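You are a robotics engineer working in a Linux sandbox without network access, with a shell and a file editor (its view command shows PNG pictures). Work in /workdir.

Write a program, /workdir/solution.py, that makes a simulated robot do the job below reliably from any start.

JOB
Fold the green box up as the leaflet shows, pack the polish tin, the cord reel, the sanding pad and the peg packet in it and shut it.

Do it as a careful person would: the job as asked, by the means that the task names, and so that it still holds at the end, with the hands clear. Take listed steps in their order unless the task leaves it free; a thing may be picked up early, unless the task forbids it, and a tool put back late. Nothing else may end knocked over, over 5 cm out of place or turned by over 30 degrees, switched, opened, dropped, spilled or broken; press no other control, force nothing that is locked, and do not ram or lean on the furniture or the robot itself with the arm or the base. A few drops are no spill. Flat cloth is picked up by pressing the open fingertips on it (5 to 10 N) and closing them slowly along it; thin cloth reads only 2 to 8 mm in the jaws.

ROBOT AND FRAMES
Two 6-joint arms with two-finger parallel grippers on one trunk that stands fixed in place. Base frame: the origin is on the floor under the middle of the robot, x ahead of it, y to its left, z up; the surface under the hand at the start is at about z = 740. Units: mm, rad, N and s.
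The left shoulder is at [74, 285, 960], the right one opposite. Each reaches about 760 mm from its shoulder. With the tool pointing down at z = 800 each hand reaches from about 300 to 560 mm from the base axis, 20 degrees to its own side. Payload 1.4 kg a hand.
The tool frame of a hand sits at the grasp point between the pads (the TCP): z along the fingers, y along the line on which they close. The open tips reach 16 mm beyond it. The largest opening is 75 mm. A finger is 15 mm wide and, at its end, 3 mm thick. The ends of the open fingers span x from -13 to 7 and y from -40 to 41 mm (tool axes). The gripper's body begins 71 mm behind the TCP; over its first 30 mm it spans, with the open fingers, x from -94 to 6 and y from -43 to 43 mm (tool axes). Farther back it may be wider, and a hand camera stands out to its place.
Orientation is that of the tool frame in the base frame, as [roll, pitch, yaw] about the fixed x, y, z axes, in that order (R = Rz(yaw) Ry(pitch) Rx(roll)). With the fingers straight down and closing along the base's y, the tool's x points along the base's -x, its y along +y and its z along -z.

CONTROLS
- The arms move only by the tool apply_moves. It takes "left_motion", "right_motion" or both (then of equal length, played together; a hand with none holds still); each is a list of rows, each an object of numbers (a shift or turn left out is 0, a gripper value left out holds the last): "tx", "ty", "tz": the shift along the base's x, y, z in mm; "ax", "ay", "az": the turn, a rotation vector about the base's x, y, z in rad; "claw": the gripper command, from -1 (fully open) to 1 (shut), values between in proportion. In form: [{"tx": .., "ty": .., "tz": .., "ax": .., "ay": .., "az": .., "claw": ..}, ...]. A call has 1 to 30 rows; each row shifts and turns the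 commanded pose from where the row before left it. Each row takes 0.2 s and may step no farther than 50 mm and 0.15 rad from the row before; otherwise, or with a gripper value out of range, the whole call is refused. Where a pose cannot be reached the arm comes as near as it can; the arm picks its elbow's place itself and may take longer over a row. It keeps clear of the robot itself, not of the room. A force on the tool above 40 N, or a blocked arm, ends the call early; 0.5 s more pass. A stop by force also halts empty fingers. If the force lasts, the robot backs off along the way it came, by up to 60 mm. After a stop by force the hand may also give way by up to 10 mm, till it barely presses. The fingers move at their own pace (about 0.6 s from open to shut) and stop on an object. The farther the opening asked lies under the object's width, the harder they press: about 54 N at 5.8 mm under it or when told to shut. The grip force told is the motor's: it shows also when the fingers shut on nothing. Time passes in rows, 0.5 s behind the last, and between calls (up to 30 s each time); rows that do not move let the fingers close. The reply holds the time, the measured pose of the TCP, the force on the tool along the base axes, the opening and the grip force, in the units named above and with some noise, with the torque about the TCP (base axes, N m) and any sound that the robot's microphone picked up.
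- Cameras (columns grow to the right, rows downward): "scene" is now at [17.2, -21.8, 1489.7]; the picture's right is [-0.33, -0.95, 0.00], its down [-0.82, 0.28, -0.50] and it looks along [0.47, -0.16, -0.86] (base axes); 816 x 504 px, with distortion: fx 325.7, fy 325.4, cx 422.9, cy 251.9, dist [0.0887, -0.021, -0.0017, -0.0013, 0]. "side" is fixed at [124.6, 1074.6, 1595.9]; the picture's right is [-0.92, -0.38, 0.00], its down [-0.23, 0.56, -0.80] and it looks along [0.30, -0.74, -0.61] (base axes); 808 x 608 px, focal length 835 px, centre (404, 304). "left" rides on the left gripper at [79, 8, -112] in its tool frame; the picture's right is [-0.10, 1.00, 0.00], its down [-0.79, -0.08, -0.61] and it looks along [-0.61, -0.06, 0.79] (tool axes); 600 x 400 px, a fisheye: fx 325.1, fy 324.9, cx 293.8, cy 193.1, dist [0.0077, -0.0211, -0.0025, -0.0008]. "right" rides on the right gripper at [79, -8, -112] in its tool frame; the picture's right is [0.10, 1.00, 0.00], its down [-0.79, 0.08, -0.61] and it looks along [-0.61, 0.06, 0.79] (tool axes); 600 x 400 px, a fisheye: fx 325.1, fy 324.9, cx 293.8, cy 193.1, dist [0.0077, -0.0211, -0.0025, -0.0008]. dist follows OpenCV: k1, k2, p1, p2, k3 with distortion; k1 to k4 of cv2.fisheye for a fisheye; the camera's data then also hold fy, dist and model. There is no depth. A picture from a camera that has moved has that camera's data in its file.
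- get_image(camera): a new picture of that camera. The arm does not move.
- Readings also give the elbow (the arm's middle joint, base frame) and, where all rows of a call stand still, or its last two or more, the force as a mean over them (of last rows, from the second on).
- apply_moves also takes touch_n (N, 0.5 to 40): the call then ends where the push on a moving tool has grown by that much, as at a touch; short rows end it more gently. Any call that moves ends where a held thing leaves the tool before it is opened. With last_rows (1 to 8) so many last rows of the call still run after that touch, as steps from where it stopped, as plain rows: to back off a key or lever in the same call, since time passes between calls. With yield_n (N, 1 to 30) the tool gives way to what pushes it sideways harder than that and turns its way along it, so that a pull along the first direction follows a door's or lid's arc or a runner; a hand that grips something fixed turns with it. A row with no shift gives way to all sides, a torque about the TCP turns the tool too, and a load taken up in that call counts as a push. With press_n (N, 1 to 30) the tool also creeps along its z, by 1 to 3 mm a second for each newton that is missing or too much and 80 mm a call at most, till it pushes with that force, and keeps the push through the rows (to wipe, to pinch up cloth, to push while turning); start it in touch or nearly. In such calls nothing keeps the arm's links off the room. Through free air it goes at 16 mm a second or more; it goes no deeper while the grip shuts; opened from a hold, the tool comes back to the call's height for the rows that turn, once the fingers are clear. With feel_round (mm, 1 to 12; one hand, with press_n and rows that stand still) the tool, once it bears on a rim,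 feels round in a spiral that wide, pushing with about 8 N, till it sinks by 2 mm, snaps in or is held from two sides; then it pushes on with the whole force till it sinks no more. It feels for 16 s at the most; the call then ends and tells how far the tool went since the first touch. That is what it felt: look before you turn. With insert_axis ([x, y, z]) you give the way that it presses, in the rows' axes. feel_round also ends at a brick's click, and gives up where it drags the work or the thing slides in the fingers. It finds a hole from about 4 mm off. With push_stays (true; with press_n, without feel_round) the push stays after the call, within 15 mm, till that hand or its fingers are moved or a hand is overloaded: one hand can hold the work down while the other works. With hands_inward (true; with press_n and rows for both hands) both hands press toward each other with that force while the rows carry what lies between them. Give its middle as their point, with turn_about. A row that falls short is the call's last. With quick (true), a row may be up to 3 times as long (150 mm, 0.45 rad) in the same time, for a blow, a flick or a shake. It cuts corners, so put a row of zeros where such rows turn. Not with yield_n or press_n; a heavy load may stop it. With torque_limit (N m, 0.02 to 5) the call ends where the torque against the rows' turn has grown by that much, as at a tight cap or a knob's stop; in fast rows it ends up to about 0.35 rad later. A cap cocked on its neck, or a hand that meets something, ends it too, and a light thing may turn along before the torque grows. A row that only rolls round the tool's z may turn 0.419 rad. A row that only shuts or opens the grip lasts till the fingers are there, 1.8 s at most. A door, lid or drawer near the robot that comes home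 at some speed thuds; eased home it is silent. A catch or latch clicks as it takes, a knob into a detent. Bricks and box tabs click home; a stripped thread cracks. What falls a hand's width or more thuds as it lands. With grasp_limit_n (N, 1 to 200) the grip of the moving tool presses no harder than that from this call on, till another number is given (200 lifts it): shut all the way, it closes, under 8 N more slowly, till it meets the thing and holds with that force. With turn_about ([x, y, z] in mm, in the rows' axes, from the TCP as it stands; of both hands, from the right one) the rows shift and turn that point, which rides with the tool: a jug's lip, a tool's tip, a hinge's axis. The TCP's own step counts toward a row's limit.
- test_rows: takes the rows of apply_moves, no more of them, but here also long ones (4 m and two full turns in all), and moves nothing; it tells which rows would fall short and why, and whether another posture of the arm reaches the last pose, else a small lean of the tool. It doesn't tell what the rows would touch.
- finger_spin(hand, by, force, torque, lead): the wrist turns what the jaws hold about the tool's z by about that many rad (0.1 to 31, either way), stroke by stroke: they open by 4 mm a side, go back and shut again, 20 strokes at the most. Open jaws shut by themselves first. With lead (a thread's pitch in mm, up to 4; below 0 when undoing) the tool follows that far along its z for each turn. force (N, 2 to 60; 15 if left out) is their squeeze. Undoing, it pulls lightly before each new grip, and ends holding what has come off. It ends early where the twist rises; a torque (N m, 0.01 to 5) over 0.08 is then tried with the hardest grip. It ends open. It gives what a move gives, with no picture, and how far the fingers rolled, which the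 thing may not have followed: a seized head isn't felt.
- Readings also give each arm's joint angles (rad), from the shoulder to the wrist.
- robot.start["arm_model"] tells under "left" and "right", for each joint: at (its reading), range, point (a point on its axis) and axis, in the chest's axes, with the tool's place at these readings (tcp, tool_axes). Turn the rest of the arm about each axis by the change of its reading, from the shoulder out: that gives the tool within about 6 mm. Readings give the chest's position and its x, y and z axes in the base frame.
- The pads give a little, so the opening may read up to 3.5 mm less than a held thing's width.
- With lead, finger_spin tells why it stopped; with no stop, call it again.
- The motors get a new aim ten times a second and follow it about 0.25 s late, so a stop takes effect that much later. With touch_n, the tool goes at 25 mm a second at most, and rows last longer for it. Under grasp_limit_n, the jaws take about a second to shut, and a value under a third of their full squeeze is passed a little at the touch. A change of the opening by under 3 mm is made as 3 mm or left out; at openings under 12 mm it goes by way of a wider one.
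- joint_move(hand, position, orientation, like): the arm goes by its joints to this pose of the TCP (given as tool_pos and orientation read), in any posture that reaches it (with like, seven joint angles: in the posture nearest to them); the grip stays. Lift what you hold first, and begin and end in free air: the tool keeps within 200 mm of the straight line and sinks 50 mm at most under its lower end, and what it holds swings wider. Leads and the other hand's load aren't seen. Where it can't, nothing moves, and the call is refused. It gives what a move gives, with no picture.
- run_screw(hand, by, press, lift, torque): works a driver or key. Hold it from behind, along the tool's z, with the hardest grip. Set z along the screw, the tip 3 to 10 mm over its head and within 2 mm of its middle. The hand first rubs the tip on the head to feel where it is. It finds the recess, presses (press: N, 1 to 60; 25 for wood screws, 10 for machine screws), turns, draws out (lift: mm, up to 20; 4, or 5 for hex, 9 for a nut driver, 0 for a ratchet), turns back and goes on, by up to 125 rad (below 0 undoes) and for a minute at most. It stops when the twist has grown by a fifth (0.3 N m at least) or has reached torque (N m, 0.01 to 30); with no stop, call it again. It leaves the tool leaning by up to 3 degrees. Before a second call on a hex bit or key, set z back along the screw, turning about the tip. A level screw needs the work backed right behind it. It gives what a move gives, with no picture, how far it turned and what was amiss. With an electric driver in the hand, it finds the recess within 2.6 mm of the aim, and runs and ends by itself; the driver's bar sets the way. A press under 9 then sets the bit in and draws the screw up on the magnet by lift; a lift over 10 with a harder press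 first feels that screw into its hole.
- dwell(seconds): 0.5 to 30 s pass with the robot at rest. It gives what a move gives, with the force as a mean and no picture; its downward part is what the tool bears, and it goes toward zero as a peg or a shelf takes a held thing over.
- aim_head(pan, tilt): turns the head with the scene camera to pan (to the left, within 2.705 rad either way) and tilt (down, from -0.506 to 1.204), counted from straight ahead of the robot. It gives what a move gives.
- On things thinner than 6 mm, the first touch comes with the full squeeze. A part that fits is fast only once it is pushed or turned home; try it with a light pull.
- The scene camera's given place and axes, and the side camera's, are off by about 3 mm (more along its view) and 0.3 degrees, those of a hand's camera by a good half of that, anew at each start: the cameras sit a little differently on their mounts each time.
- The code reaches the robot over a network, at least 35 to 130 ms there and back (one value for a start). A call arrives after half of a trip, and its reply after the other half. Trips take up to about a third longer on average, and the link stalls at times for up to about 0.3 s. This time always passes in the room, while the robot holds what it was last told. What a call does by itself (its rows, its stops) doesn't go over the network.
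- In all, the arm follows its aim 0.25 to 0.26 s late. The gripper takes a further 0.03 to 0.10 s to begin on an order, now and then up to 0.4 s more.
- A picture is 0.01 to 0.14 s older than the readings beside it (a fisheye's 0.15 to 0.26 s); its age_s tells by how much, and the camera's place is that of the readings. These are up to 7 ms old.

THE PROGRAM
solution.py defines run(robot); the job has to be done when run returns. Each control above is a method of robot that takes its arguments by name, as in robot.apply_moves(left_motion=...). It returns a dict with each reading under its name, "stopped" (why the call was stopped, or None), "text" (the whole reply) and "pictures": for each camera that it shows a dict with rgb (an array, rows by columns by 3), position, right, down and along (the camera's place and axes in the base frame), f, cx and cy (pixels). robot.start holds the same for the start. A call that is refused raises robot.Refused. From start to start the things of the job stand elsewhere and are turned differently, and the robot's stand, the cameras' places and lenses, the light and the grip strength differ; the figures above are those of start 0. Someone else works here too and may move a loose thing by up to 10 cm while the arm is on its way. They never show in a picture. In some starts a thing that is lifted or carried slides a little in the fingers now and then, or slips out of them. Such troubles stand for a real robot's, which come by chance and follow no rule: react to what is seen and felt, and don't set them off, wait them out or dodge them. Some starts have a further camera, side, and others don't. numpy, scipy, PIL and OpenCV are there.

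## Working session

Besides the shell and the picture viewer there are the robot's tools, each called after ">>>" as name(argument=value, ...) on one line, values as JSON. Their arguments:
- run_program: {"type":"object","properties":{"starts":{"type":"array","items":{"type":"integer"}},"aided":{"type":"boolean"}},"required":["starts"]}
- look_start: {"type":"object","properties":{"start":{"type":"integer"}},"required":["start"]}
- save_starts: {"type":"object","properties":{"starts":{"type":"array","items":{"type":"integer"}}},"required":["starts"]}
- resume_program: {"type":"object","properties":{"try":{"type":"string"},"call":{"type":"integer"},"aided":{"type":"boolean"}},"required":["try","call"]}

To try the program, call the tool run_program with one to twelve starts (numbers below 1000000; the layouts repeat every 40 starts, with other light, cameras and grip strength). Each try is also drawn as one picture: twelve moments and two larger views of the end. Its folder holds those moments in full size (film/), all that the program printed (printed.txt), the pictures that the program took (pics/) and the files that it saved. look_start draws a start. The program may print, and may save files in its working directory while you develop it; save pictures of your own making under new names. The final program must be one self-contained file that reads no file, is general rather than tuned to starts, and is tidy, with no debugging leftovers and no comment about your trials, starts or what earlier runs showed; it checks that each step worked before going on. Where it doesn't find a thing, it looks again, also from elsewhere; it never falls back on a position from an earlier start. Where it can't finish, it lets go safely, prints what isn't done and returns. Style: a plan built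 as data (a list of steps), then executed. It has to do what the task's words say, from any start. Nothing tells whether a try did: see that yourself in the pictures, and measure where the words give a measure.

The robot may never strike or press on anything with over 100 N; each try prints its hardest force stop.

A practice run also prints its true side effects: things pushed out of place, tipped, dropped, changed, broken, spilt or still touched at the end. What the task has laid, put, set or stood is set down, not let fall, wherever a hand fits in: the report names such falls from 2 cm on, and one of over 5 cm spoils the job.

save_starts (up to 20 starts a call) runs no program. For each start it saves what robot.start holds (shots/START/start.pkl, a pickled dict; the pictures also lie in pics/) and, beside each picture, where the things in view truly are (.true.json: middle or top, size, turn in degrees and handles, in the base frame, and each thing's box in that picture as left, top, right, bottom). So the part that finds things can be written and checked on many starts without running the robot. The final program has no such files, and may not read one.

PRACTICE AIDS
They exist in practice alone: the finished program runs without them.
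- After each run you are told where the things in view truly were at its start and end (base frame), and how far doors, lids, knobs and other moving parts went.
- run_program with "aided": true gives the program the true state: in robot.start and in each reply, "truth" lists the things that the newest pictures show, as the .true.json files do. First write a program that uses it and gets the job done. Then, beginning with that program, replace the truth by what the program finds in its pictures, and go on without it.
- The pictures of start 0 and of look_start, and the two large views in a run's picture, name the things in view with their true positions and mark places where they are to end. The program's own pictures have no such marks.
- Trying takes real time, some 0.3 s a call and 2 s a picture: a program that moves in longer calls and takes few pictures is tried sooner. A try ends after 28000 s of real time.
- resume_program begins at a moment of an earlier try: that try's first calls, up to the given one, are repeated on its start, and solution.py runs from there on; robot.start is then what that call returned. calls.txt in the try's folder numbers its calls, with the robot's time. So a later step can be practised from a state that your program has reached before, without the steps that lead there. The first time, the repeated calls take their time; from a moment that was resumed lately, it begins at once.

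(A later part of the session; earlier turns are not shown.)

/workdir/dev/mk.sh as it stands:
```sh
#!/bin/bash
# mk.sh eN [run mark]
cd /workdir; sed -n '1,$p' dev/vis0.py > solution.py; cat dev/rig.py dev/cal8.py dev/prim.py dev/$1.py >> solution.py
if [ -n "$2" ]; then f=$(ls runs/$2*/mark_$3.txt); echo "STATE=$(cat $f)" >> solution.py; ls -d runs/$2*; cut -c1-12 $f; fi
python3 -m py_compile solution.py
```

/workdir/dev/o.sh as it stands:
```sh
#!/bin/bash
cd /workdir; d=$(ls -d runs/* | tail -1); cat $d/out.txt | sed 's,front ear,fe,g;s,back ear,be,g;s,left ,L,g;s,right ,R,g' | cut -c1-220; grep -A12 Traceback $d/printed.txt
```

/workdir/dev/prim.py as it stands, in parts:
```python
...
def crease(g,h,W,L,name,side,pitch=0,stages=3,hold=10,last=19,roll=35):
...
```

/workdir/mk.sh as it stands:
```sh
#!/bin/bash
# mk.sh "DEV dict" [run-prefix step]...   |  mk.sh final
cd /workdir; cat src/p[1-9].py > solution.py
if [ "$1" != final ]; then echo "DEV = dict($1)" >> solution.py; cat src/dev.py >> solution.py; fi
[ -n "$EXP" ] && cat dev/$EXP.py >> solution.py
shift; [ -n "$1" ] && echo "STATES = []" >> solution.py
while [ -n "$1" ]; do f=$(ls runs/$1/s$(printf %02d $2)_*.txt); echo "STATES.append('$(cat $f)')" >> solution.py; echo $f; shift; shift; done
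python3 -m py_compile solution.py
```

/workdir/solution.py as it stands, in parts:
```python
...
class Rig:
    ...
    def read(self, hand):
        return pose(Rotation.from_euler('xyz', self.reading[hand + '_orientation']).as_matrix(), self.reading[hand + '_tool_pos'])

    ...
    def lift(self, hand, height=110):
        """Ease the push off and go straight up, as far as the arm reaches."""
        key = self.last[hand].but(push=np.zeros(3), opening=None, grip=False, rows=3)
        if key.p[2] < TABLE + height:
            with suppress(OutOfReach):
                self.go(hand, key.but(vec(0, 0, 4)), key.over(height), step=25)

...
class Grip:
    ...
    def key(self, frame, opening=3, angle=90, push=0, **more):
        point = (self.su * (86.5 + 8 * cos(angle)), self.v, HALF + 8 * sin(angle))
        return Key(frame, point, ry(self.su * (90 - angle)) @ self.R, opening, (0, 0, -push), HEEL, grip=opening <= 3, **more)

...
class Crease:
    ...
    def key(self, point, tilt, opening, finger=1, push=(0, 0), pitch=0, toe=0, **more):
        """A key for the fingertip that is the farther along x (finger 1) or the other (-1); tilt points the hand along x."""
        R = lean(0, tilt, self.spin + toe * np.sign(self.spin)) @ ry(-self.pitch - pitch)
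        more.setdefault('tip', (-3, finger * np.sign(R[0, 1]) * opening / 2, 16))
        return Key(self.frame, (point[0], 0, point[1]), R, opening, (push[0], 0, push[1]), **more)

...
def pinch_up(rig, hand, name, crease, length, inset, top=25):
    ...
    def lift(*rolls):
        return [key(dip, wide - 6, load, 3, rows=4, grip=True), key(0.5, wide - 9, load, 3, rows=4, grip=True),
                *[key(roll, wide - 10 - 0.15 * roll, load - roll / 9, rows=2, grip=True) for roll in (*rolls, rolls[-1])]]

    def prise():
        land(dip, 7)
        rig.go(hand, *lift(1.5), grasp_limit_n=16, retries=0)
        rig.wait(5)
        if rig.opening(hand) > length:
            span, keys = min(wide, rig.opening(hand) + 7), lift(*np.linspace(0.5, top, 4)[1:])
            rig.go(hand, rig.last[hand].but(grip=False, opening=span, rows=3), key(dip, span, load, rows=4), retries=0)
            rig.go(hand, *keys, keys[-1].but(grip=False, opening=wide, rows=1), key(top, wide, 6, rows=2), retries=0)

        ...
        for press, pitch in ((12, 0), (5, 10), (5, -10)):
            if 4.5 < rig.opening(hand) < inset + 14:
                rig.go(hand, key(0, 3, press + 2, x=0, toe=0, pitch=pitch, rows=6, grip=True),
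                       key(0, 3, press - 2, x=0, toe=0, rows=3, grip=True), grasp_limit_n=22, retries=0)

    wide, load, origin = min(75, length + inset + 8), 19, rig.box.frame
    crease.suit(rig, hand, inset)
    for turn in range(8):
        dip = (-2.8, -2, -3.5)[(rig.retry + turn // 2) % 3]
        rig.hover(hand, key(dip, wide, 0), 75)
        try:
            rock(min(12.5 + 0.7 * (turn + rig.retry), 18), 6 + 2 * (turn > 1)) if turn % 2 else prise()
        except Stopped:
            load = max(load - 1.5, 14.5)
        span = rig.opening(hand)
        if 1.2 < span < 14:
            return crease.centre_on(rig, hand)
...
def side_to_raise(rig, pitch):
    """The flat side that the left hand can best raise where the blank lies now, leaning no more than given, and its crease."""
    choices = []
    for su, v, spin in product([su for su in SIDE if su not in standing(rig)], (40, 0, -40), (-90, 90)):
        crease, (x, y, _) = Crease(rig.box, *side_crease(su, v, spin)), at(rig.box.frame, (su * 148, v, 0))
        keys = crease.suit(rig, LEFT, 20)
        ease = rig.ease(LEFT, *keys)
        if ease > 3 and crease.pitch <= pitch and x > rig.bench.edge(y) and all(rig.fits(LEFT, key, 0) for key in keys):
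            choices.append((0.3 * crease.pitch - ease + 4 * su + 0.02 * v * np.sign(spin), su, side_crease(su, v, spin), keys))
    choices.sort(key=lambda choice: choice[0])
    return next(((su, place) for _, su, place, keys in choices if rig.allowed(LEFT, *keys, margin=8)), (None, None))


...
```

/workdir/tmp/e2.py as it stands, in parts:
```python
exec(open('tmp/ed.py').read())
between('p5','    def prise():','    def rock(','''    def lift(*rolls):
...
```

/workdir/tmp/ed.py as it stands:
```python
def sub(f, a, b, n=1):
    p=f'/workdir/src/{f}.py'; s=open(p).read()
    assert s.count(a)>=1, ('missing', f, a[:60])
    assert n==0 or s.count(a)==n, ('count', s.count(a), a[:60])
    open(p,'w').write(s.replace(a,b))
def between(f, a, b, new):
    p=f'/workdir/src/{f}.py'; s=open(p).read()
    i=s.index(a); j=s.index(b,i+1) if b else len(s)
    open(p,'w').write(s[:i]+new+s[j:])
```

>>> run_program(starts=[152,112,50,75,153], aided=true)

```text
start 152: the program ran to its end; ended at 288 s after 171 calls; force stops 0; side effects: none; picture: runs/105_start152/film.png
truly, at the start (base frame, mm): green box middle [475.0, 267.0, 741.0], turned -4.0 degrees; polish tin middle [404.0, -123.0, 750.0], turned -72.0 degrees; green box inside top [475.0, 269.0, 743.0], turned -4.0 degrees; cord reel middle [577.0, -147.0, 751.0], turned -13.0 degrees; sanding pad middle [372.0, -14.0, 750.0], turned 94.0 degrees; peg packet middle [295.0, -20.0, 750.0], turned -66.0 degrees; green box left side middle [365.0, 275.0, 741.0], turned to 0.0 degrees (shut 90.0, open 0.0); green box left front ear middle [358.0, 162.0, 741.0], turned to -0.0 degrees (shut 90.0, open 0.0); green box front wall middle [468.0, 157.0, 741.0], turned to -0.0 degrees (shut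 90.0, open 0.0); green box left back ear middle [372.0, 385.0, 741.0], turned to 0.0 degrees (shut 90.0, open 0.0); green box wall top middle [466.0, 130.0, 741.0], turned to -0.0 degrees (shut 90.0, open 0.0); green box back wall middle [483.0, 378.0, 741.0], turned to -0.0 degrees (shut 90.0, open 0.0); green box inner wall middle [465.0, 103.0, 741.0], turned to 0.0 degrees (shut 90.0, open 0.0); green box right side middle [586.0, 260.0, 741.0], turned to 0.0 degrees (shut 90.0, open 0.0); green box right front ear middle [578.0, 148.0, 741.0], turned to -0.0 degrees (shut 90.0, open 0.0); green box left lid wing middle [389.0, 493.0, 741.0], turned to 0.0 degrees (shut 90.0, open 0.0)
truly, at the end (base frame, mm): green box middle [444.0, 275.0, 741.0], turned -5.0 degrees; polish tin middle [404.0, -123.0, 750.0], turned -72.0 degrees; green box inside top [444.0, 277.0, 743.0], turned -5.0 degrees; cord reel middle [577.0, -147.0, 751.0], turned -13.0 degrees; sanding pad middle [372.0, -14.0, 750.0], turned 94.0 degrees; peg packet middle [295.0, -20.0, 750.0], turned -66.0 degrees; green box left side middle [334.0, 285.0, 742.0], turned to 0.1 degrees (shut 90.0, open 0.0); green box left back ear middle [344.0, 395.0, 742.0], turned to 1.0 degrees (shut 90.0, open 0.0); green box back wall middle [454.0, 385.0, 742.0], turned to 0.1 degrees (shut 90.0, open 0.0); green box left front ear middle [324.0, 173.0, 742.0], turned to 0.5 degrees (shut 90.0, open 0.0); green box left lid wing middle [364.0, 503.0, 742.0], turned to 0.0 degrees (shut 90.0, open 0.0); green box front wall middle [434.0, 165.0, 742.0], turned to 0.2 degrees (shut 90.0, open 0.0); green box lid middle [464.0, 491.0, 742.0], turned to -0.1 degrees (shut 90.0, open 0.0); green box wall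 top middle [432.0, 138.0, 742.0], turned to -0.0 degrees (shut 90.0, open 0.0); green box right side middle [555.0, 265.0, 742.0], turned to 0.1 degrees (shut 90.0, open 0.0); green box right back ear middle [564.0, 375.0, 742.0], turned to 0.1 degrees (shut 90.0, open 0.0)
truly, parts that move: green box left side turns from 90 (shut) to 0 (open) degrees: 0 at the start, -0.1 to 7.4 on the way, 0.1 at the end; green box left front ear turns from 90 (shut) to 0 (open) degrees: -0 at the start, -0 to 0.5 on the way, 0.5 at the end; green box front wall turns from 90 (shut) to 0 (open) degrees: -0 at the start, -0 to 0.4 on the way, 0.2 at the end; green box left back ear turns from 90 (shut) to 0 (open) degrees: 0 at the start, 0 to 1 on the way, 1 at the end; green box wall top turns from 90 (shut) to 0 (open) degrees: -0 at the start, -0 to -0 on the way, -0 at the end; green box back wall turns from 90 (shut) to 0 (open) degrees: -0 at the start, -0 to 0.2 on the way, 0.1 at the end; green box inner wall turns from 90 (shut) to 0 (open) degrees: 0 at the start, 0 to 0 on the way, 0 at the end; green box right side turns from 90 (shut) to 0 (open) degrees: 0 at the start, 0 to 0.2 on the way, 0.1 at the end
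168 s:   the flap has not come up
288 s:   the flap has not come up

start 112: the program ran to its end; ended at 509 s after 281 calls; force stops 0; side effects: none; picture: runs/105_start112/film.png
truly, at the start (base frame, mm): green box middle [475.0, 267.0, 741.0], turned -4.0 degrees; polish tin middle [404.0, -124.0, 750.0], turned -72.0 degrees; green box inside top [476.0, 269.0, 743.0], turned -4.0 degrees; cord reel middle [577.0, -147.0, 751.0], turned -13.0 degrees; sanding pad middle [372.0, -14.0, 750.0], turned 94.0 degrees; peg packet middle [295.0, -20.0, 750.0], turned -66.0 degrees; green box left front ear middle [358.0, 162.0, 741.0], turned to -0.0 degrees (shut 90.0, open 0.0); green box left side middle [365.0, 274.0, 741.0], turned to 0.0 degrees (shut 90.0, open 0.0); green box inner wall middle [465.0, 103.0, 741.0], turned to 0.0 degrees (shut 90.0, open 0.0); green box front wall middle [468.0, 157.0, 741.0], turned to -0.0 degrees (shut 90.0, open 0.0); green box wall top middle [466.0, 129.0, 741.0], turned to -0.0 degrees (shut 90.0, open 0.0); green box left back ear middle [372.0, 384.0, 741.0], turned to 0.0 degrees (shut 90.0, open 0.0); green box back wall middle [483.0, 378.0, 741.0], turned to -0.0 degrees (shut 90.0, open 0.0); green box right front ear middle [578.0, 148.0, 741.0], turned to -0.0 degrees (shut 90.0, open 0.0); green box right side middle [586.0, 260.0, 741.0], turned to 0.0 degrees (shut 90.0, open 0.0); green box left lid wing middle [389.0, 493.0, 741.0], turned to 0.0 degrees (shut 90.0, open 0.0)
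truly, at the end (base frame, mm): green box middle [463.0, 267.0, 741.0], turned -5.0 degrees; polish tin middle [404.0, -124.0, 750.0], turned -72.0 degrees; green box inside top [463.0, 268.0, 743.0], turned -5.0 degrees; cord reel middle [577.0, -147.0, 751.0], turned -13.0 degrees; sanding pad middle [372.0, -14.0, 750.0], turned 94.0 degrees; peg packet middle [295.0, -20.0, 750.0], turned -66.0 degrees; green box right side middle [573.0, 256.0, 742.0], turned to 0.0 degrees (shut 90.0, open 0.0); green box right front ear middle [562.0, 144.0, 742.0], turned to 0.3 degrees (shut 90.0, open 0.0); green box front wall middle [452.0, 156.0, 742.0], turned to 0.0 degrees (shut 90.0, open 0.0); green box wall top middle [450.0, 129.0, 742.0], turned to -0.0 degrees (shut 90.0, open 0.0); green box right back ear middle [583.0, 366.0, 742.0], turned to 0.4 degrees (shut 90.0, open 0.0); green box inner wall middle [447.0, 102.0, 742.0], turned to -0.0 degrees (shut 90.0, open 0.0); box leaflet middle [753.0, 271.0, 873.0], turned -82.0 degrees; green box back wall middle [473.0, 377.0, 741.0], turned to 0.0 degrees (shut 90.0, open 0.0); green box left side middle [366.0, 276.0, 763.0], turned to 62.8 degrees (shut 90.0, open 0.0); green box left front ear middle [355.0, 164.0, 763.0], turned to -0.0 degrees (shut 90.0, open 0.0)
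truly, parts that move: green box left front ear turns from 90 (shut) to 0 (open) degrees: -0 at the start, -0 to -0 on the way, -0 at the end; green box left side turns from 90 (shut) to 0 (open) degrees: 0 at the start, 0 to 113.6 on the way, 62.8 at the end; green box inner wall turns from 90 (shut) to 0 (open) degrees: 0 at the start, 0 to 0 on the way, -0 at the end; green box front wall turns from 90 (shut) to 0 (open) degrees: -0 at the start, -0 to 0.3 on the way, 0 at the end; green box wall top turns from 90 (shut) to 0 (open) degrees: -0 at the start, -0 to -0 on the way, -0 at the end; green box left back ear turns from 90 (shut) to 0 (open) degrees: 0 at the start, 0 to 0.1 on the way, 0.1 at the end; green box back wall turns from 90 (shut) to 0 (open) degrees: -0 at the start, -0 to 0.7 on the way, 0 at the end; green box right front ear turns from 90 (shut) to 0 (open) degrees: -0 at the start, -0 to 0.3 on the way, 0.3 at the end
324 s:   the flap has not come up
509 s:   the flap has not come up

start 50: the program ran to its end; ended at 209 s after 126 calls; force stops 1, the hardest at 40 N; side effects: none; picture: runs/105_start50/film.png
truly, at the start (base frame, mm): green box middle [390.0, 202.0, 741.0], turned 34.0 degrees; polish tin middle [468.0, -122.0, 750.0], turned 16.0 degrees; green box inside top [389.0, 203.0, 743.0], turned 34.0 degrees; cord reel middle [533.0, -21.0, 751.0], turned -89.0 degrees; sanding pad middle [536.0, -206.0, 750.0], turned -151.0 degrees; peg packet middle [385.0, -238.0, 750.0], turned 121.0 degrees; green box left side middle [298.0, 140.0, 741.0], turned to 0.0 degrees (shut 90.0, open 0.0); green box left front ear middle [361.0, 47.0, 741.0], turned to -0.0 degrees (shut 90.0, open 0.0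); green box left back ear middle [237.0, 231.0, 741.0], turned to 0.0 degrees (shut 90.0, open 0.0); green box front wall middle [452.0, 110.0, 741.0], turned to -0.0 degrees (shut 90.0, open 0.0); green box wall top middle [467.0, 88.0, 741.0], turned to -0.0 degrees (shut 90.0, open 0.0); green box inner wall middle [482.0, 65.0, 741.0], turned to -0.0 degrees (shut 90.0, open 0.0); green box back wall middle [328.0, 294.0, 741.0], turned to -0.0 degrees (shut 90.0, open 0.0); green work shorts middle [502.0, -614.0, 768.0], its own corners (two of the hem, then the upper outer ends) [[559.0, -560.0, 741.0], [540.0, -709.0, 741.0], [494.0, -649.0, 764.0], [437.0, -476.0, 742.0]], the middle of its top edge [505.0, -535.0, 766.0], 22% lying open; green box left lid wing middle [183.0, 327.0, 741.0], turned to 0.0 degrees (shut 90.0, open 0.0); green box right side middle [481.0, 264.0, 741.0], turned to 0.0 degrees (shut 90.0, open 0.0)
truly, at the end (base frame, mm): green box middle [384.0, 206.0, 741.0], turned 34.0 degrees; polish tin middle [468.0, -122.0, 750.0], turned 16.0 degrees; green box inside top [383.0, 207.0, 743.0], turned 34.0 degrees; cord reel middle [533.0, -21.0, 751.0], turned -89.0 degrees; sanding pad middle [536.0, -206.0, 750.0], turned -151.0 degrees; peg packet middle [385.0, -238.0, 750.0], turned 121.0 degrees; green box right side middle [464.0, 259.0, 763.0], turned to 64.9 degrees (shut 90.0, open 0.0); green box right back ear middle [403.0, 351.0, 763.0], turned to 0.3 degrees (shut 90.0, open 0.0); green box back wall middle [322.0, 298.0, 742.0], turned to 0.0 degrees (shut 90.0, open 0.0); green box right front ear middle [526.0, 166.0, 763.0], turned to 0.2 degrees (shut 90.0, open 0.0); green box right lid wing middle [346.0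, 444.0, 742.0], turned to 0.0 degrees (shut 90.0, open 0.0); green box front wall middle [445.0, 114.0, 742.0], turned to 0.2 degrees (shut 90.0, open 0.0); green box left side middle [302.0, 152.0, 763.0], turned to 63.3 degrees (shut 90.0, open 0.0); green box lid middle [264.0, 386.0, 742.0], turned to -0.0 degrees (shut 90.0, open 0.0); green box left back ear middle [242.0, 244.0, 763.0], turned to 0.3 degrees (shut 90.0, open 0.0); green box wall top middle [460.0, 91.0, 742.0], turned to -0.0 degrees (shut 90.0, open 0.0)
truly, parts that move: green box left side turns from 90 (shut) to 0 (open) degrees: 0 at the start, 0 to 113 on the way, 63.3 at the end; green box left front ear turns from 90 (shut) to 0 (open) degrees: -0 at the start, -0 to -0 on the way, 0 at the end; green box left back ear turns from 90 (shut) to 0 (open) degrees: 0 at the start, 0 to 0.3 on the way, 0.3 at the end; green box front wall turns from 90 (shut) to 0 (open) degrees: -0 at the start, -0 to 0.3 on the way, 0.2 at the end; green box wall top turns from 90 (shut) to 0 (open) degrees: -0 at the start, -0 to -0 on the way, -0 at the end; green box inner wall turns from 90 (shut) to 0 (open) degrees: -0 at the start, -0 to -0 on the way, -0 at the end; green box back wall turns from 90 (shut) to 0 (open) degrees: -0 at the start, -0 to 0.9 on the way, 0 at the end; green box left lid wing turns from 90 (shut) to 0 (open) degrees: 0 at the start, 0 to 0 on the way, -0 at the end

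start 75: the program ran to its end; ended at 178 s after 113 calls; force stops 0; side effects: none; picture: runs/105_start75/film.png
truly, at the start (base frame, mm): green box middle [418.0, 223.0, 741.0], turned -11.0 degrees; polish tin middle [318.0, -3.0, 750.0], turned -22.0 degrees; green box inside top [418.0, 225.0, 743.0], turned -11.0 degrees; cord reel middle [444.0, -160.0, 751.0], turned -72.0 degrees; sanding pad middle [490.0, -70.0, 750.0], turned 8.0 degrees; peg packet middle [400.0, -39.0, 750.0], turned 90.0 degrees; green box left side middle [309.0, 244.0, 741.0], turned to 0.0 degrees (shut 90.0, open 0.0); green box left front ear middle [288.0, 134.0, 741.0], turned to -0.0 degrees (shut 90.0, open 0.0); green box left back ear middle [330.0, 352.0, 741.0], turned to 0.0 degrees (shut 90.0, open 0.0); green box front wall middle [397.0, 114.0, 741.0], turned to -0.0 degrees (shut 90.0, open 0.0); green box back wall middle [439.0, 332.0, 741.0], turned to -0.0 degrees (shut 90.0, open 0.0); green box wall top middle [391.0, 87.0, 741.0], turned to -0.0 degrees (shut 90.0, open 0.0); green work shorts middle [452.0, -564.0, 768.0], its own corners (two of the hem, then the upper outer ends) [[509.0, -510.0, 741.0], [490.0, -659.0, 741.0], [444.0, -599.0, 764.0], [387.0, -426.0, 742.0]], the middle of its top edge [455.0, -485.0, 766.0], 22% lying open; green box inner wall middle [386.0, 61.0, 741.0], turned to 0.0 degrees (shut 90.0, open 0.0); green box right side middle [526.0, 202.0, 741.0], turned to 0.0 degrees (shut 90.0, open 0.0); green box left lid wing middle [361.0, 458.0, 741.0], turned to 0.0 degrees (shut 90.0, open 0.0)
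truly, at the end (base frame, mm): green box middle [410.0, 230.0, 741.0], turned -12.0 degrees; polish tin middle [318.0, -3.0, 750.0], turned -22.0 degrees; green box inside top [410.0, 231.0, 743.0], turned -12.0 degrees; cord reel middle [444.0, -160.0, 751.0], turned -72.0 degrees; sanding pad middle [490.0, -70.0, 750.0], turned 8.0 degrees; peg packet middle [400.0, -39.0, 750.0], turned 90.0 degrees; green box right side middle [505.0, 210.0, 763.0], turned to 64.9 degrees (shut 90.0, open 0.0); green box right back ear middle [527.0, 318.0, 763.0], turned to 0.3 degrees (shut 90.0, open 0.0); box leaflet middle [698.0, 230.0, 873.0], turned -103.0 degrees; green box back wall middle [433.0, 338.0, 742.0], turned to 0.0 degrees (shut 90.0, open 0.0); green box right front ear middle [481.0, 100.0, 763.0], turned to 0.3 degrees (shut 90.0, open 0.0); green box right lid wing middle [554.0, 424.0, 742.0], turned to 0.6 degrees (shut 90.0, open 0.0); green box front wall middle [387.0, 121.0, 742.0], turned to 0.3 degrees (shut 90.0, open 0.0); green box left side middle [315.0, 250.0, 763.0], turned to 63.1 degrees (shut 90.0, open 0.0); green box lid middle [455.0, 441.0, 742.0], turned to -0.0 degrees (shut 90.0, open 0.0); green box left back ear middle [338.0, 358.0, 763.0], turned to 0.1 degrees (shut 90.0, open 0.0)
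truly, parts that move: green box left side turns from 90 (shut) to 0 (open) degrees: 0 at the start, 0 to 113.5 on the way, 63.1 at the end; green box left front ear turns from 90 (shut) to 0 (open) degrees: -0 at the start, -0 to -0 on the way, -0 at the end; green box left back ear turns from 90 (shut) to 0 (open) degrees: 0 at the start, 0 to 0.1 on the way, 0.1 at the end; green box front wall turns from 90 (shut) to 0 (open) degrees: -0 at the start, -0 to 0.9 on the way, 0.3 at the end; green box back wall turns from 90 (shut) to 0 (open) degrees: -0 at the start, -0 to 0.3 on the way, 0 at the end; green box wall top turns from 90 (shut) to 0 (open) degrees: -0 at the start, -0 to -0 on the way, -0 at the end; green box inner wall turns from 90 (shut) to 0 (open) degrees: 0 at the start, 0 to 0 on the way, 0 at the end; green box right side turns from 90 (shut) to 0 (open) degrees: 0 at the start, 0 to 115.3 on the way, 64.9 at the end

start 153: the program ran to its end; ended at 306 s after 178 calls; force stops 0; side effects: none; picture: runs/105_start153/film.png
truly, at the start (base frame, mm): green box middle [513.0, 72.0, 741.0], turned 27.0 degrees; polish tin middle [441.0, -151.0, 750.0], turned -88.0 degrees; green box inside top [513.0, 74.0, 743.0], turned 27.0 degrees; cord reel middle [567.0, -348.0, 751.0], turned -76.0 degrees; sanding pad middle [458.0, -376.0, 750.0], turned -150.0 degrees; peg packet middle [648.0, -152.0, 750.0], turned -148.0 degrees; green box left back ear middle [365.0, 121.0, 741.0], turned to 0.0 degrees (shut 90.0, open 0.0); green box left side middle [415.0, 22.0, 741.0], turned to 0.0 degrees (shut 90.0, open 0.0); green box left lid wing middle [325.0, 223.0, 741.0], turned to 0.0 degrees (shut 90.0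, open 0.0); green box back wall middle [464.0, 171.0, 741.0], turned to -0.0 degrees (shut 90.0, open 0.0); green box left front ear middle [466.0, -78.0, 741.0], turned to -0.0 degrees (shut 90.0, open 0.0); green box lid middle [416.0, 265.0, 741.0], turned to 0.0 degrees (shut 90.0, open 0.0); green work shorts middle [552.0, -664.0, 768.0], its own corners (two of the hem, then the upper outer ends) [[609.0, -610.0, 741.0], [590.0, -759.0, 741.0], [544.0, -699.0, 764.0], [487.0, -526.0, 742.0]], the middle of its top edge [555.0, -585.0, 766.0], 22% lying open; green box front wall middle [563.0, -27.0, 741.0], turned to -0.0 degrees (shut 90.0, open 0.0); green box lid flap middle [371.0, 355.0, 741.0], turned to 0.0 degrees (shut 90.0, open 0.0); green box wall top middle [576.0, -51.0, 741.0], turned to -0.0 degrees (shut 90.0, open 0.0)
truly, at the end (base frame, mm): green box middle [480.0, 71.0, 741.0], turned 28.0 degrees; polish tin middle [441.0, -151.0, 750.0], turned -88.0 degrees; green box inside top [480.0, 72.0, 743.0], turned 28.0 degrees; cord reel middle [567.0, -348.0, 751.0], turned -76.0 degrees; sanding pad middle [458.0, -376.0, 750.0], turned -150.0 degrees; peg packet middle [648.0, -152.0, 750.0], turned -148.0 degrees; green box right side middle [566.0, 117.0, 763.0], turned to 64.6 degrees (shut 90.0, open 0.0); green box right back ear middle [513.0, 213.0, 763.0], turned to 1.0 degrees (shut 90.0, open 0.0); green box back wall middle [428.0, 168.0, 742.0], turned to 0.0 degrees (shut 90.0, open 0.0); green box right front ear middle [619.0, 18.0, 763.0], turned to 0.2 degrees (shut 90.0, open 0.0); green box right lid wing middle [465.0, 312.0, 742.0], turned to 0.1 degrees (shut 90.0, open 0.0); green box front wall middle [533.0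, -27.0, 742.0], turned to 0.2 degrees (shut 90.0, open 0.0); green box lid middle [378.0, 261.0, 742.0], turned to -0.0 degrees (shut 90.0, open 0.0); green box left side middle [394.0, 24.0, 763.0], turned to 62.7 degrees (shut 90.0, open 0.0); green box left back ear middle [342.0, 121.0, 763.0], turned to 0.1 degrees (shut 90.0, open 0.0); green box wall top middle [546.0, -51.0, 742.0], turned to -0.1 degrees (shut 90.0, open 0.0)
truly, parts that move: green box left back ear turns from 90 (shut) to 0 (open) degrees: 0 at the start, 0 to 0.1 on the way, 0.1 at the end; green box left side turns from 90 (shut) to 0 (open) degrees: 0 at the start, 0 to 113.2 on the way, 62.7 at the end; green box left lid wing turns from 90 (shut) to 0 (open) degrees: 0 at the start, 0 to 0 on the way, 0 at the end; green box back wall turns from 90 (shut) to 0 (open) degrees: -0 at the start, -0 to 1.5 on the way, 0 at the end; green box left front ear turns from 90 (shut) to 0 (open) degrees: -0 at the start, -0 to -0 on the way, -0 at the end; green box lid turns from 90 (shut) to 0 (open) degrees: 0 at the start, -0.2 to 0 on the way, -0 at the end; green box front wall turns from 90 (shut) to 0 (open) degrees: -0 at the start, -0 to 1 on the way, 0.2 at the end; green box lid flap turns from 90 (shut) to 0 (open) degrees: 0 at the start, 0 to 0 on the way, 0 at the end
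244 s:   the flap has not come up
```

```bash
cd /workdir; for s in 152 112 50 75 153; do echo == $s; grep -E "pinch_up|track l|CRASH|Error|TROUBLE|TEXT|END|FAILED" runs/105_start$s/out.txt | sed 's/ err [^ ]*//; s/sh=.*//; s/track l at//; s/  */ /g' | cut -c1-60 | tr '\n' ' '; echo; python3 tmp/pin.py "(3,6)" 105_start$s 2>&1 | tail -4; done
```

```text
== 152
[53] 475,267,-4  [53] pinch_up left near side 48 20 [62] 470,269,-4  [77] 469,269,-4  [86] 466,270,-4  [98] 465,270,-4  [107] 459,272,-4  [107] TROUBLE the flap has not come up [117] 459,272,-4  [117] pinch_up left near side 48 20 [126] 456,272,-4  [137] 456,272,-5  [146] 449,274,-5  [162] 449,274,-5  [171] 444,275,-5  [171] TROUBLE the flap has not come up [171] FAILED one the flap has not come up 
152 3 75 74 68 75 75 75 75 75 64 64 64 64 64 63 54 34 15 0 75 75 75 67 74 75 75 75 75 63 62 62 60 43 20 0 74 74 74 62 69 74 74  BAD at 459,272,-4
152 3 74 75 65 72 74 75 75 75 60 59 59 48 28 0 75 75 74 62 70 75 75 75 75 61 60 60 59 59 59 58 55 39 20 0 75 75 75 64 70 75 75  BAD 
== 112
[53] 475,267,-4  [53] pinch_up left near side 48 20 [62] 473,268,-4 ns=3  [74] 471,268,-4  [83] 469,269,-4 ns=17  [101] 469,268,-4 ns=64  [105] 469,268,-4  [105] pinch_up left far side 48 20 [114] 468,268,-4  [126] 467,268,-4  [135] 468,268,-4  [149] 467,268,-4  [158] 468,267,-4  [162] TEXT stopped in row 4 (left hand): the arm was blocked [165] 463,268,-5  [174] 465,267,-5  [185] 465,267,-5  [185] TROUBLE the flap has not come up [195] 465,267,-5  [195] pinch_up left far side 48 20 [204] 467,266,-4  [216] 464,266,-5  [225] 463,266,-5  [239] 462,267,-5  [248] 463,266,-5  [260] 461,267,-6  [269] 461,267,-6  [281] 463,267,-5  [281] TROUBLE the flap has not come up [281] FAILED two the flap has not come up 
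112 3 75 74 67 74 75 75 75 74 68 68 68 68 68 68 68 75 75 75 69 73 74 75 75 74 67 66 61 55 44 26 16 3 2 2 2 40 75  ok at 469,268,-4
112 6 75 74 67 74 74 75 75 75 70 70 69 69 68 68 68 75 75 74 70 73 75 75 75 75 71 71 69 69 69 69 69 69 68 75 75 74 64 71 74 75 75 74 31 0! 75 75 75 71 73 75 75 75 75 69 60 54 44 23 0 75  BAD at 465,267,-5
112 6 75 75 70 73 75 75 75 75 70 70 68 68 68 68 68 74 74 73 63 70 74 74 74 74 70 70 69 69 68 68 68 68 68 75 75 75 64 71 74 75 75 75 69 63 57 50 46 26 0 75 75 75 72 75 75 75 75 75 68 64 60 55 47 18 0 75  BAD 
== 50
[54] 390,202,34  [54] pinch_up left near side 48 20 [63] 387,201,34 ns=15  [66] TEXT stopped in row 2 (left hand): the force on the too [69] 386,201,34  [78] 384,200,34 ns=24  [94] 385,204,34 ns=64  [98] 385,204,34  [98] pinch_up left far side 48 20 [107] 387,206,34 fs=12(-6)  [126] 384,206,34 fs=65  [126] END t=209 real=399 
                             ~~~~^^^^^^^^^^^^^^^^^^^^^^^
  File "/workdir/tmp/pin.py", line 13, in show
    j=next(k for k in range(i+1,len(marks)) if 'TROUBLE' in marks[k][2] or marks[k][2].startswith('===') or 'tow' in marks[k][2]); end=marks[j][0]
StopIteration
== 75
[54] 418,223,-11  [54] pinch_up left near side 48 20 [63] 415,224,-11 ns=14  [82] 416,227,-11 ns=63  [86] 416,227,-11  [86] pinch_up left far side 48 20 [95] 413,228,-12 fs=13  [113] 410,230,-12 fs=65  [113] END t=178 real=340 
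                             ~~~~^^^^^^^^^^^^^^^^^^^^^^^
  File "/workdir/tmp/pin.py", line 13, in show
    j=next(k for k in range(i+1,len(marks)) if 'TROUBLE' in marks[k][2] or marks[k][2].startswith('===') or 'tow' in marks[k][2]); end=marks[j][0]
StopIteration
== 153
[52] 513,72,27  [52] pinch_up left near side 48 20 [61] 508,71,27 ns=14(+4)  [80] 511,74,26 ns=64  [84] 511,74,26  [84] pinch_up left far side 48 20 [93] 515,77,27  [105] 510,74,27 ns=63(+4)  [114] 513,77,27  [121] TEXT stopped in row 1 (left hand): the arm was blocked [124] 515,78,27 fs=4(-4)  [133] 514,80,27 fs=12  [144] 486,72,29 ns=63(+5)  [144] TROUBLE the flap has not come up [154] 486,72,29  [154] pinch_up left far side 48 20 [163] 486,74,29 fs=21  [178] 480,71,28 fs=65  [178] END t=306 real=569 
                             ~~~~^^^^^^^^^^^^^^^^^^^^^^^
  File "/workdir/tmp/pin.py", line 13, in show
    j=next(k for k in range(i+1,len(marks)) if 'TROUBLE' in marks[k][2] or marks[k][2].startswith('===') or 'tow' in marks[k][2]); end=marks[j][0]
StopIteration
```

```bash
cd /workdir; cat > tmp/e3.py <<'E'
exec(open('tmp/ed.py').read())
sub('p5',"key(roll, wide - 10 - 0.15 * roll, load - roll / 9, rows=2, grip=True)","key(roll, wide - 10 - 0.15 * roll, load - roll / 9, firmer, rows=2, grip=True)")
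sub('p5',"*lift(1.5), grasp_limit_n=16, retries=0)","*lift(1.5), grasp_limit_n=16 + 0.6 * firmer, retries=0)")
sub('p5',"        dip = (-2.8, -2, -3.5)[(rig.retry + turn // 2) % 3]","        dip, firmer = (-2.8, -2, -3.5)[(rig.retry + turn // 2) % 3], 5 * ((rig.retry + turn // 4) % 2)")
sub('p5',"0.3 * crease.pitch - ease + 4 * su +","0.3 * crease.pitch - ease + 4 * su * (-1) ** (rig.retry // 2) +")
E
python3 tmp/e3.py; mkdir -p tmp/src_106; cp src/*.py tmp/src_106/; ./mk.sh final; wc solution.py; timeout 100 python3 tmp/fake.py "((385,10,0),)" 2>&1 | tail -8; ./mk.sh final; head -30 solution.py; grep -nE "truth|DEV|open\(|pickle" solution.py
```

```text
 1908 11741 90812 solution.py
(385, 10, 0) time 716
     ('raise one side', 'l') -34.8 joint 5 [-66. -40. 100.]
     ('raise the other side', 'l') -30.1 joint 5 [ 86. -40.   4.]
"""Fold the green box up from its flat blank, pack four things into it and shut it.

Lengths are in mm and angles in degrees, save for joint angles (rad).  The box frame has its
origin under the middle of the box's floor, with u toward the far side and v toward the lid.
"""
import copy
import re
from contextlib import suppress
from itertools import product, takewhile

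import cv2
import numpy as np
from scipy.ndimage import map_coordinates, minimum_filter
from scipy.spatial.transform import Rotation

inv = np.linalg.inv
norm = np.linalg.norm
LEFT, RIGHT = HANDS = ('left', 'right')
TABLE = 740.0


class Trouble(Exception):
    """A step did not go as it should."""


# ---------------------------------------------------------------- geometry

def vec(*values):
    return np.array(values, float)
```

>>> run_program(starts=[235,215,201,202,203,204,205,206,207,208,209,210], aided=false)

```text
start 235: the program ran to its end; ended at 1301 s after 732 calls; force stops 0; side effects: none; picture: runs/106_start235/film.png
truly, at the start (base frame, mm): green box middle [418.0, 223.0, 741.0], turned -11.0 degrees; polish tin middle [318.0, -3.0, 750.0], turned -22.0 degrees; green box inside top [418.0, 225.0, 743.0], turned -11.0 degrees; cord reel middle [444.0, -160.0, 751.0], turned -72.0 degrees; sanding pad middle [490.0, -70.0, 750.0], turned 8.0 degrees; peg packet middle [400.0, -39.0, 750.0], turned 90.0 degrees; green box left side middle [309.0, 244.0, 741.0], turned to 0.0 degrees (shut 90.0, open 0.0); green work shorts middle [452.0, -564.0, 768.0], its own corners (two of the hem, then the upper outer ends) [[509.0, -510.0, 741.0], [490.0, -659.0, 741.0], [444.0, -598.0, 764.0], [387.0, -426.0, 742.0]], the middle of its top edge [456.0, -485.0, 766.0], 22% lying open; green box left back ear middle [330.0, 352.0, 741.0], turned to 0.0 degrees (shut 90.0, open 0.0); green box back wall middle [439.0, 332.0, 741.0], turned to -0.0 degrees (shut 90.0, open 0.0); green box left front ear middle [288.0, 134.0, 741.0], turned to -0.0 degrees (shut 90.0, open 0.0); green box front wall middle [397.0, 114.0, 741.0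], turned to -0.0 degrees (shut 90.0, open 0.0); green box wall top middle [391.0, 87.0, 741.0], turned to -0.0 degrees (shut 90.0, open 0.0); green box right side middle [526.0, 202.0, 741.0], turned to 0.0 degrees (shut 90.0, open 0.0); green box inner wall middle [386.0, 61.0, 741.0], turned to 0.0 degrees (shut 90.0, open 0.0); green box left lid wing middle [361.0, 458.0, 741.0], turned to 0.0 degrees (shut 90.0, open 0.0)
truly, at the end (base frame, mm): green box middle [383.0, 6.0, 741.0], turned 0.0 degrees; polish tin middle [431.0, -287.0, 750.0], turned -22.0 degrees; green box inside top [383.0, 8.0, 743.0], turned 0.0 degrees; cord reel middle [425.0, -30.0, 754.0], turned -72.0 degrees; sanding pad middle [419.0, 42.0, 753.0], turned 0.0 degrees; peg packet middle [356.0, -33.0, 753.0], turned -1.0 degrees; green box lid flap middle [385.0, 312.0, 759.0], turned to 64.5 degrees (shut 90.0, open 0.0); green box left lid wing middle [306.0, 226.0, 760.0], turned to 99.4 degrees (shut 90.0, open 0.0); green work shorts middle [452.0, -564.0, 768.0], its own corners (two of the hem, then the upper outer ends) [[509.0, -510.0, 741.0], [490.0, -659.0, 741.0], [444.0, -598.0, 764.0], [387.0, -426.0, 742.0]], the middle of its top edge [456.0, -485.0, 766.0], 22% lying open; green box lid middle [385.0, 222.0, 742.0], turned to -0.1 degrees (shut 90.0, open 0.0); green box right lid wing middle [465.0, 225.0, 760.0], turned to 96.3 degrees (shut 90.0, open 0.0); green box back wall middle [384.0, 117.0, 742.0], turned to 0.0 degrees (shut 90.0, open 0.0); green box left back ear middle [324.0, 88.0, 765.0], turned to 92.4 degrees (shut 90.0, open 0.0); green box left front ear middle [326.0, -77.0, 766.0], turned to 89.6 degrees (shut 90.0, open 0.0); green box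 wall top middle [383.0, -78.0, 789.0], turned to 93.0 degrees (shut 90.0, open 0.0); green box front wall middle [383.0, -81.0, 766.0], turned to 89.4 degrees (shut 90.0, open 0.0)
truly, parts that move: green box left side turns from 90 (shut) to 0 (open) degrees: 0 at the start, 0 to 159.3 on the way, 89.9 at the end; green box left back ear turns from 90 (shut) to 0 (open) degrees: 0 at the start, -73.4 to 160.5 on the way, 92.4 at the end; green box back wall turns from 90 (shut) to 0 (open) degrees: -0 at the start, -0.4 to 0.9 on the way, 0 at the end; green box left front ear turns from 90 (shut) to 0 (open) degrees: -0 at the start, -73.4 to 150.5 on the way, 89.6 at the end; green box front wall turns from 90 (shut) to 0 (open) degrees: -0 at the start, -0.2 to 90.5 on the way, 89.4 at the end; green box wall top turns from 90 (shut) to 0 (open) degrees: -0 at the start, -0.1 to 104.6 on the way, 93 at the end; green box right side turns from 90 (shut) to 0 (open) degrees: 0 at the start, 0 to 160.5 on the way, 90.1 at the end; green box inner wall turns from 90 (shut) to 0 (open) degrees: 0 at the start, -0.8 to 110.9 on the way, 86.2 at the end
0 s: find the blank
7 s: calibrate roughly
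63 s: clear the way
155 s: raise one side
214 s: tow the blank to its place
236 s: calibrate
306 s: raise the other side
372 s: set the far side upright
412 s: set the near side upright
476 s: fold the far back ear in
518 s: fold the near back ear in
561 s: fold the far front ear in
603 s: fold the near front ear in
646 s: raise the front wall
769 s: roll the inner wall over and lock it
870 s: raise the near wing
948 s: raise the far wing
1024 s: raise the tuck
1082 s: set the far wing upright
1138 s: set the near wing upright
1172 s: pack the cord reel
1202 s: pack the sanding pad
1227 s: pack the peg packet
1252 s:   the peg packet is out of reach
1259 s:   the peg packet is out of reach
1266 s:   the peg packet is out of reach
1272 s:   the peg packet is out of reach
1279 s:   the peg packet is out of reach
1285 s:   the peg packet is out of reach
1290 s:   the peg packet is out of reach
1296 s:   the peg packet is out of reach
Stopped: the peg packet is out of reach. Not done: pack the peg packet; pack the polish tin; shut the lid; take the hands away

start 215: the program ran to its end; ended at 1674 s after 901 calls; force stops 1, the hardest at 40 N; side effects: none; picture: runs/106_start215/film.png
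truly, at the start (base frame, mm): green box middle [478.0, 325.0, 741.0], turned 21.0 degrees; polish tin middle [581.0, -258.0, 750.0], turned -8.0 degrees; green box inside top [478.0, 327.0, 743.0], turned 21.0 degrees; cord reel middle [482.0, -3.0, 751.0], turned -95.0 degrees; sanding pad middle [378.0, -162.0, 750.0], turned -135.0 degrees; peg packet middle [535.0, -99.0, 750.0], turned 93.0 degrees; green box left front ear middle [415.0, 181.0, 741.0], turned to -0.0 degrees (shut 90.0, open 0.0); green box left side middle [375.0, 286.0, 741.0], turned to 0.0 degrees (shut 90.0, open 0.0); green work shorts middle [552.0, -564.0, 768.0], its own corners (two of the hem, then the upper outer ends) [[609.0, -509.0, 741.0], [590.0, -659.0, 741.0], [544.0, -598.0, 764.0], [487.0, -426.0, 742.0]], the middle of its top edge [556.0, -485.0, 766.0], 22% lying open; green box front wall middle [518.0, 222.0, 741.0], turned to -0.0 degrees (shut 90.0, open 0.0); green box left back ear middle [336.0, 389.0, 741.0], turned to 0.0 degrees (shut 90.0, open 0.0); green box wall top middle [527.0, 196.0, 741.0], turned to -0.0 degrees (shut 90.0, open 0.0); green box inner wall middle [537.0, 171.0, 741.0], turned to 0.0 degrees (shut 90.0, open 0.0); green box back wall middle [439.0, 429.0, 741.0], turned to -0.0 degrees (shut 90.0, open 0.0); green box right front ear middle [622.0, 260.0, 741.0], turned to -0.0 degrees (shut 90.0, open 0.0); green box right side middle [582.0, 365.0, 741.0], turned to 0.0 degrees (shut 90.0, open 0.0)
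truly, at the end (base frame, mm): green box middle [400.0, 6.0, 741.0], turned -1.0 degrees; polish tin middle [355.0, 42.0, 753.0], turned -9.0 degrees; green box inside top [400.0, 7.0, 743.0], turned -1.0 degrees; cord reel middle [437.0, -29.0, 754.0], turned -96.0 degrees; sanding pad middle [430.0, 43.0, 753.0], turned 177.0 degrees; peg packet middle [368.0, -33.0, 753.0], turned 178.0 degrees; green work shorts middle [552.0, -564.0, 768.0], its own corners (two of the hem, then the upper outer ends) [[609.0, -509.0, 741.0], [590.0, -659.0, 741.0], [544.0, -598.0, 764.0], [487.0, -426.0, 742.0]], the middle of its top edge [556.0, -485.0, 766.0], 22% lying open; green box left back ear middle [342.0, 90.0, 765.0], turned to 89.4 degrees (shut 90.0, open 0.0); green box back wall middle [401.0, 93.0, 766.0], turned to 87.4 degrees (shut 90.0, open 0.0); green box left front ear middle [342.0, -77.0, 765.0], turned to 89.6 degrees (shut 90.0, open 0.0); green box wall top middle [399.0, -78.0, 789.0], turned to 92.6 degrees (shut 90.0, open 0.0); green box front wall middle [399.0, -81.0, 766.0], turned to 89.4 degrees (shut 90.0, open 0.0); green box inner wall middle [399.0, -74.0, 766.0], turned to 86.5 degrees (shut 90.0, open 0.0); green box lid flap middle [399.0, -70.0, 770.0], turned to 87.1 degrees (shut 90.0, open 0.0); green box right back ear middle [461.0, 88.0, 765.0], turned to 89.4 degrees (shut 90.0, open 0.0); green box right front ear middle [456.0, -79.0, 765.0], turned to 89.6 degrees (shut 90.0, open 0.0)
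truly, parts that move: green box left front ear turns from 90 (shut) to 0 (open) degrees: -0 at the start, -76.1 to 144.7 on the way, 89.6 at the end; green box left side turns from 90 (shut) to 0 (open) degrees: 0 at the start, 0 to 160.2 on the way, 90.6 at the end; green box front wall turns from 90 (shut) to 0 (open) degrees: -0 at the start, -0.2 to 90.5 on the way, 89.4 at the end; green box left back ear turns from 90 (shut) to 0 (open) degrees: 0 at the start, -76.1 to 158.2 on the way, 89.4 at the end; green box wall top turns from 90 (shut) to 0 (open) degrees: -0 at the start, -0 to 106.4 on the way, 92.6 at the end; green box inner wall turns from 90 (shut) to 0 (open) degrees: 0 at the start, -1.4 to 111.5 on the way, 86.5 at the end; green box back wall turns from 90 (shut) to 0 (open) degrees: -0 at the start, -0.3 to 90.6 on the way, 87.4 at the end; green box right front ear turns from 90 (shut) to 0 (open) degrees: -0 at the start, -68.8 to 160.2 on the way, 89.6 at the end
0 s: find the blank
7 s: calibrate roughly
46 s:   too few views of the blank
88 s:   too few views of the blank
134 s: clear the way
214 s:   the fingers do not get down beside the polish tin
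246 s: raise one side
340 s: tow the blank to its place
363 s: calibrate
430 s: raise the other side
520 s: set the far side upright
563 s: set the near side upright
632 s: fold the far back ear in
696 s: fold the near back ear in
760 s: fold the far front ear in
825 s: fold the near front ear in
890 s: raise the front wall
976 s: roll the inner wall over and lock it
1082 s: raise the near wing
1196 s: raise the far wing
1310 s: raise the tuck
1364 s: set the far wing upright
1421 s: set the near wing upright
1456 s: pack the cord reel
1486 s: pack the sanding pad
1511 s: pack the peg packet
1537 s: pack the polish tin
1564 s: shut the lid
1659 s: take the hands away
The box is folded, packed and shut.

start 201: the program ran to its end; ended at 1476 s after 773 calls; force stops 0; side effects: none; picture: runs/106_start201/film.png
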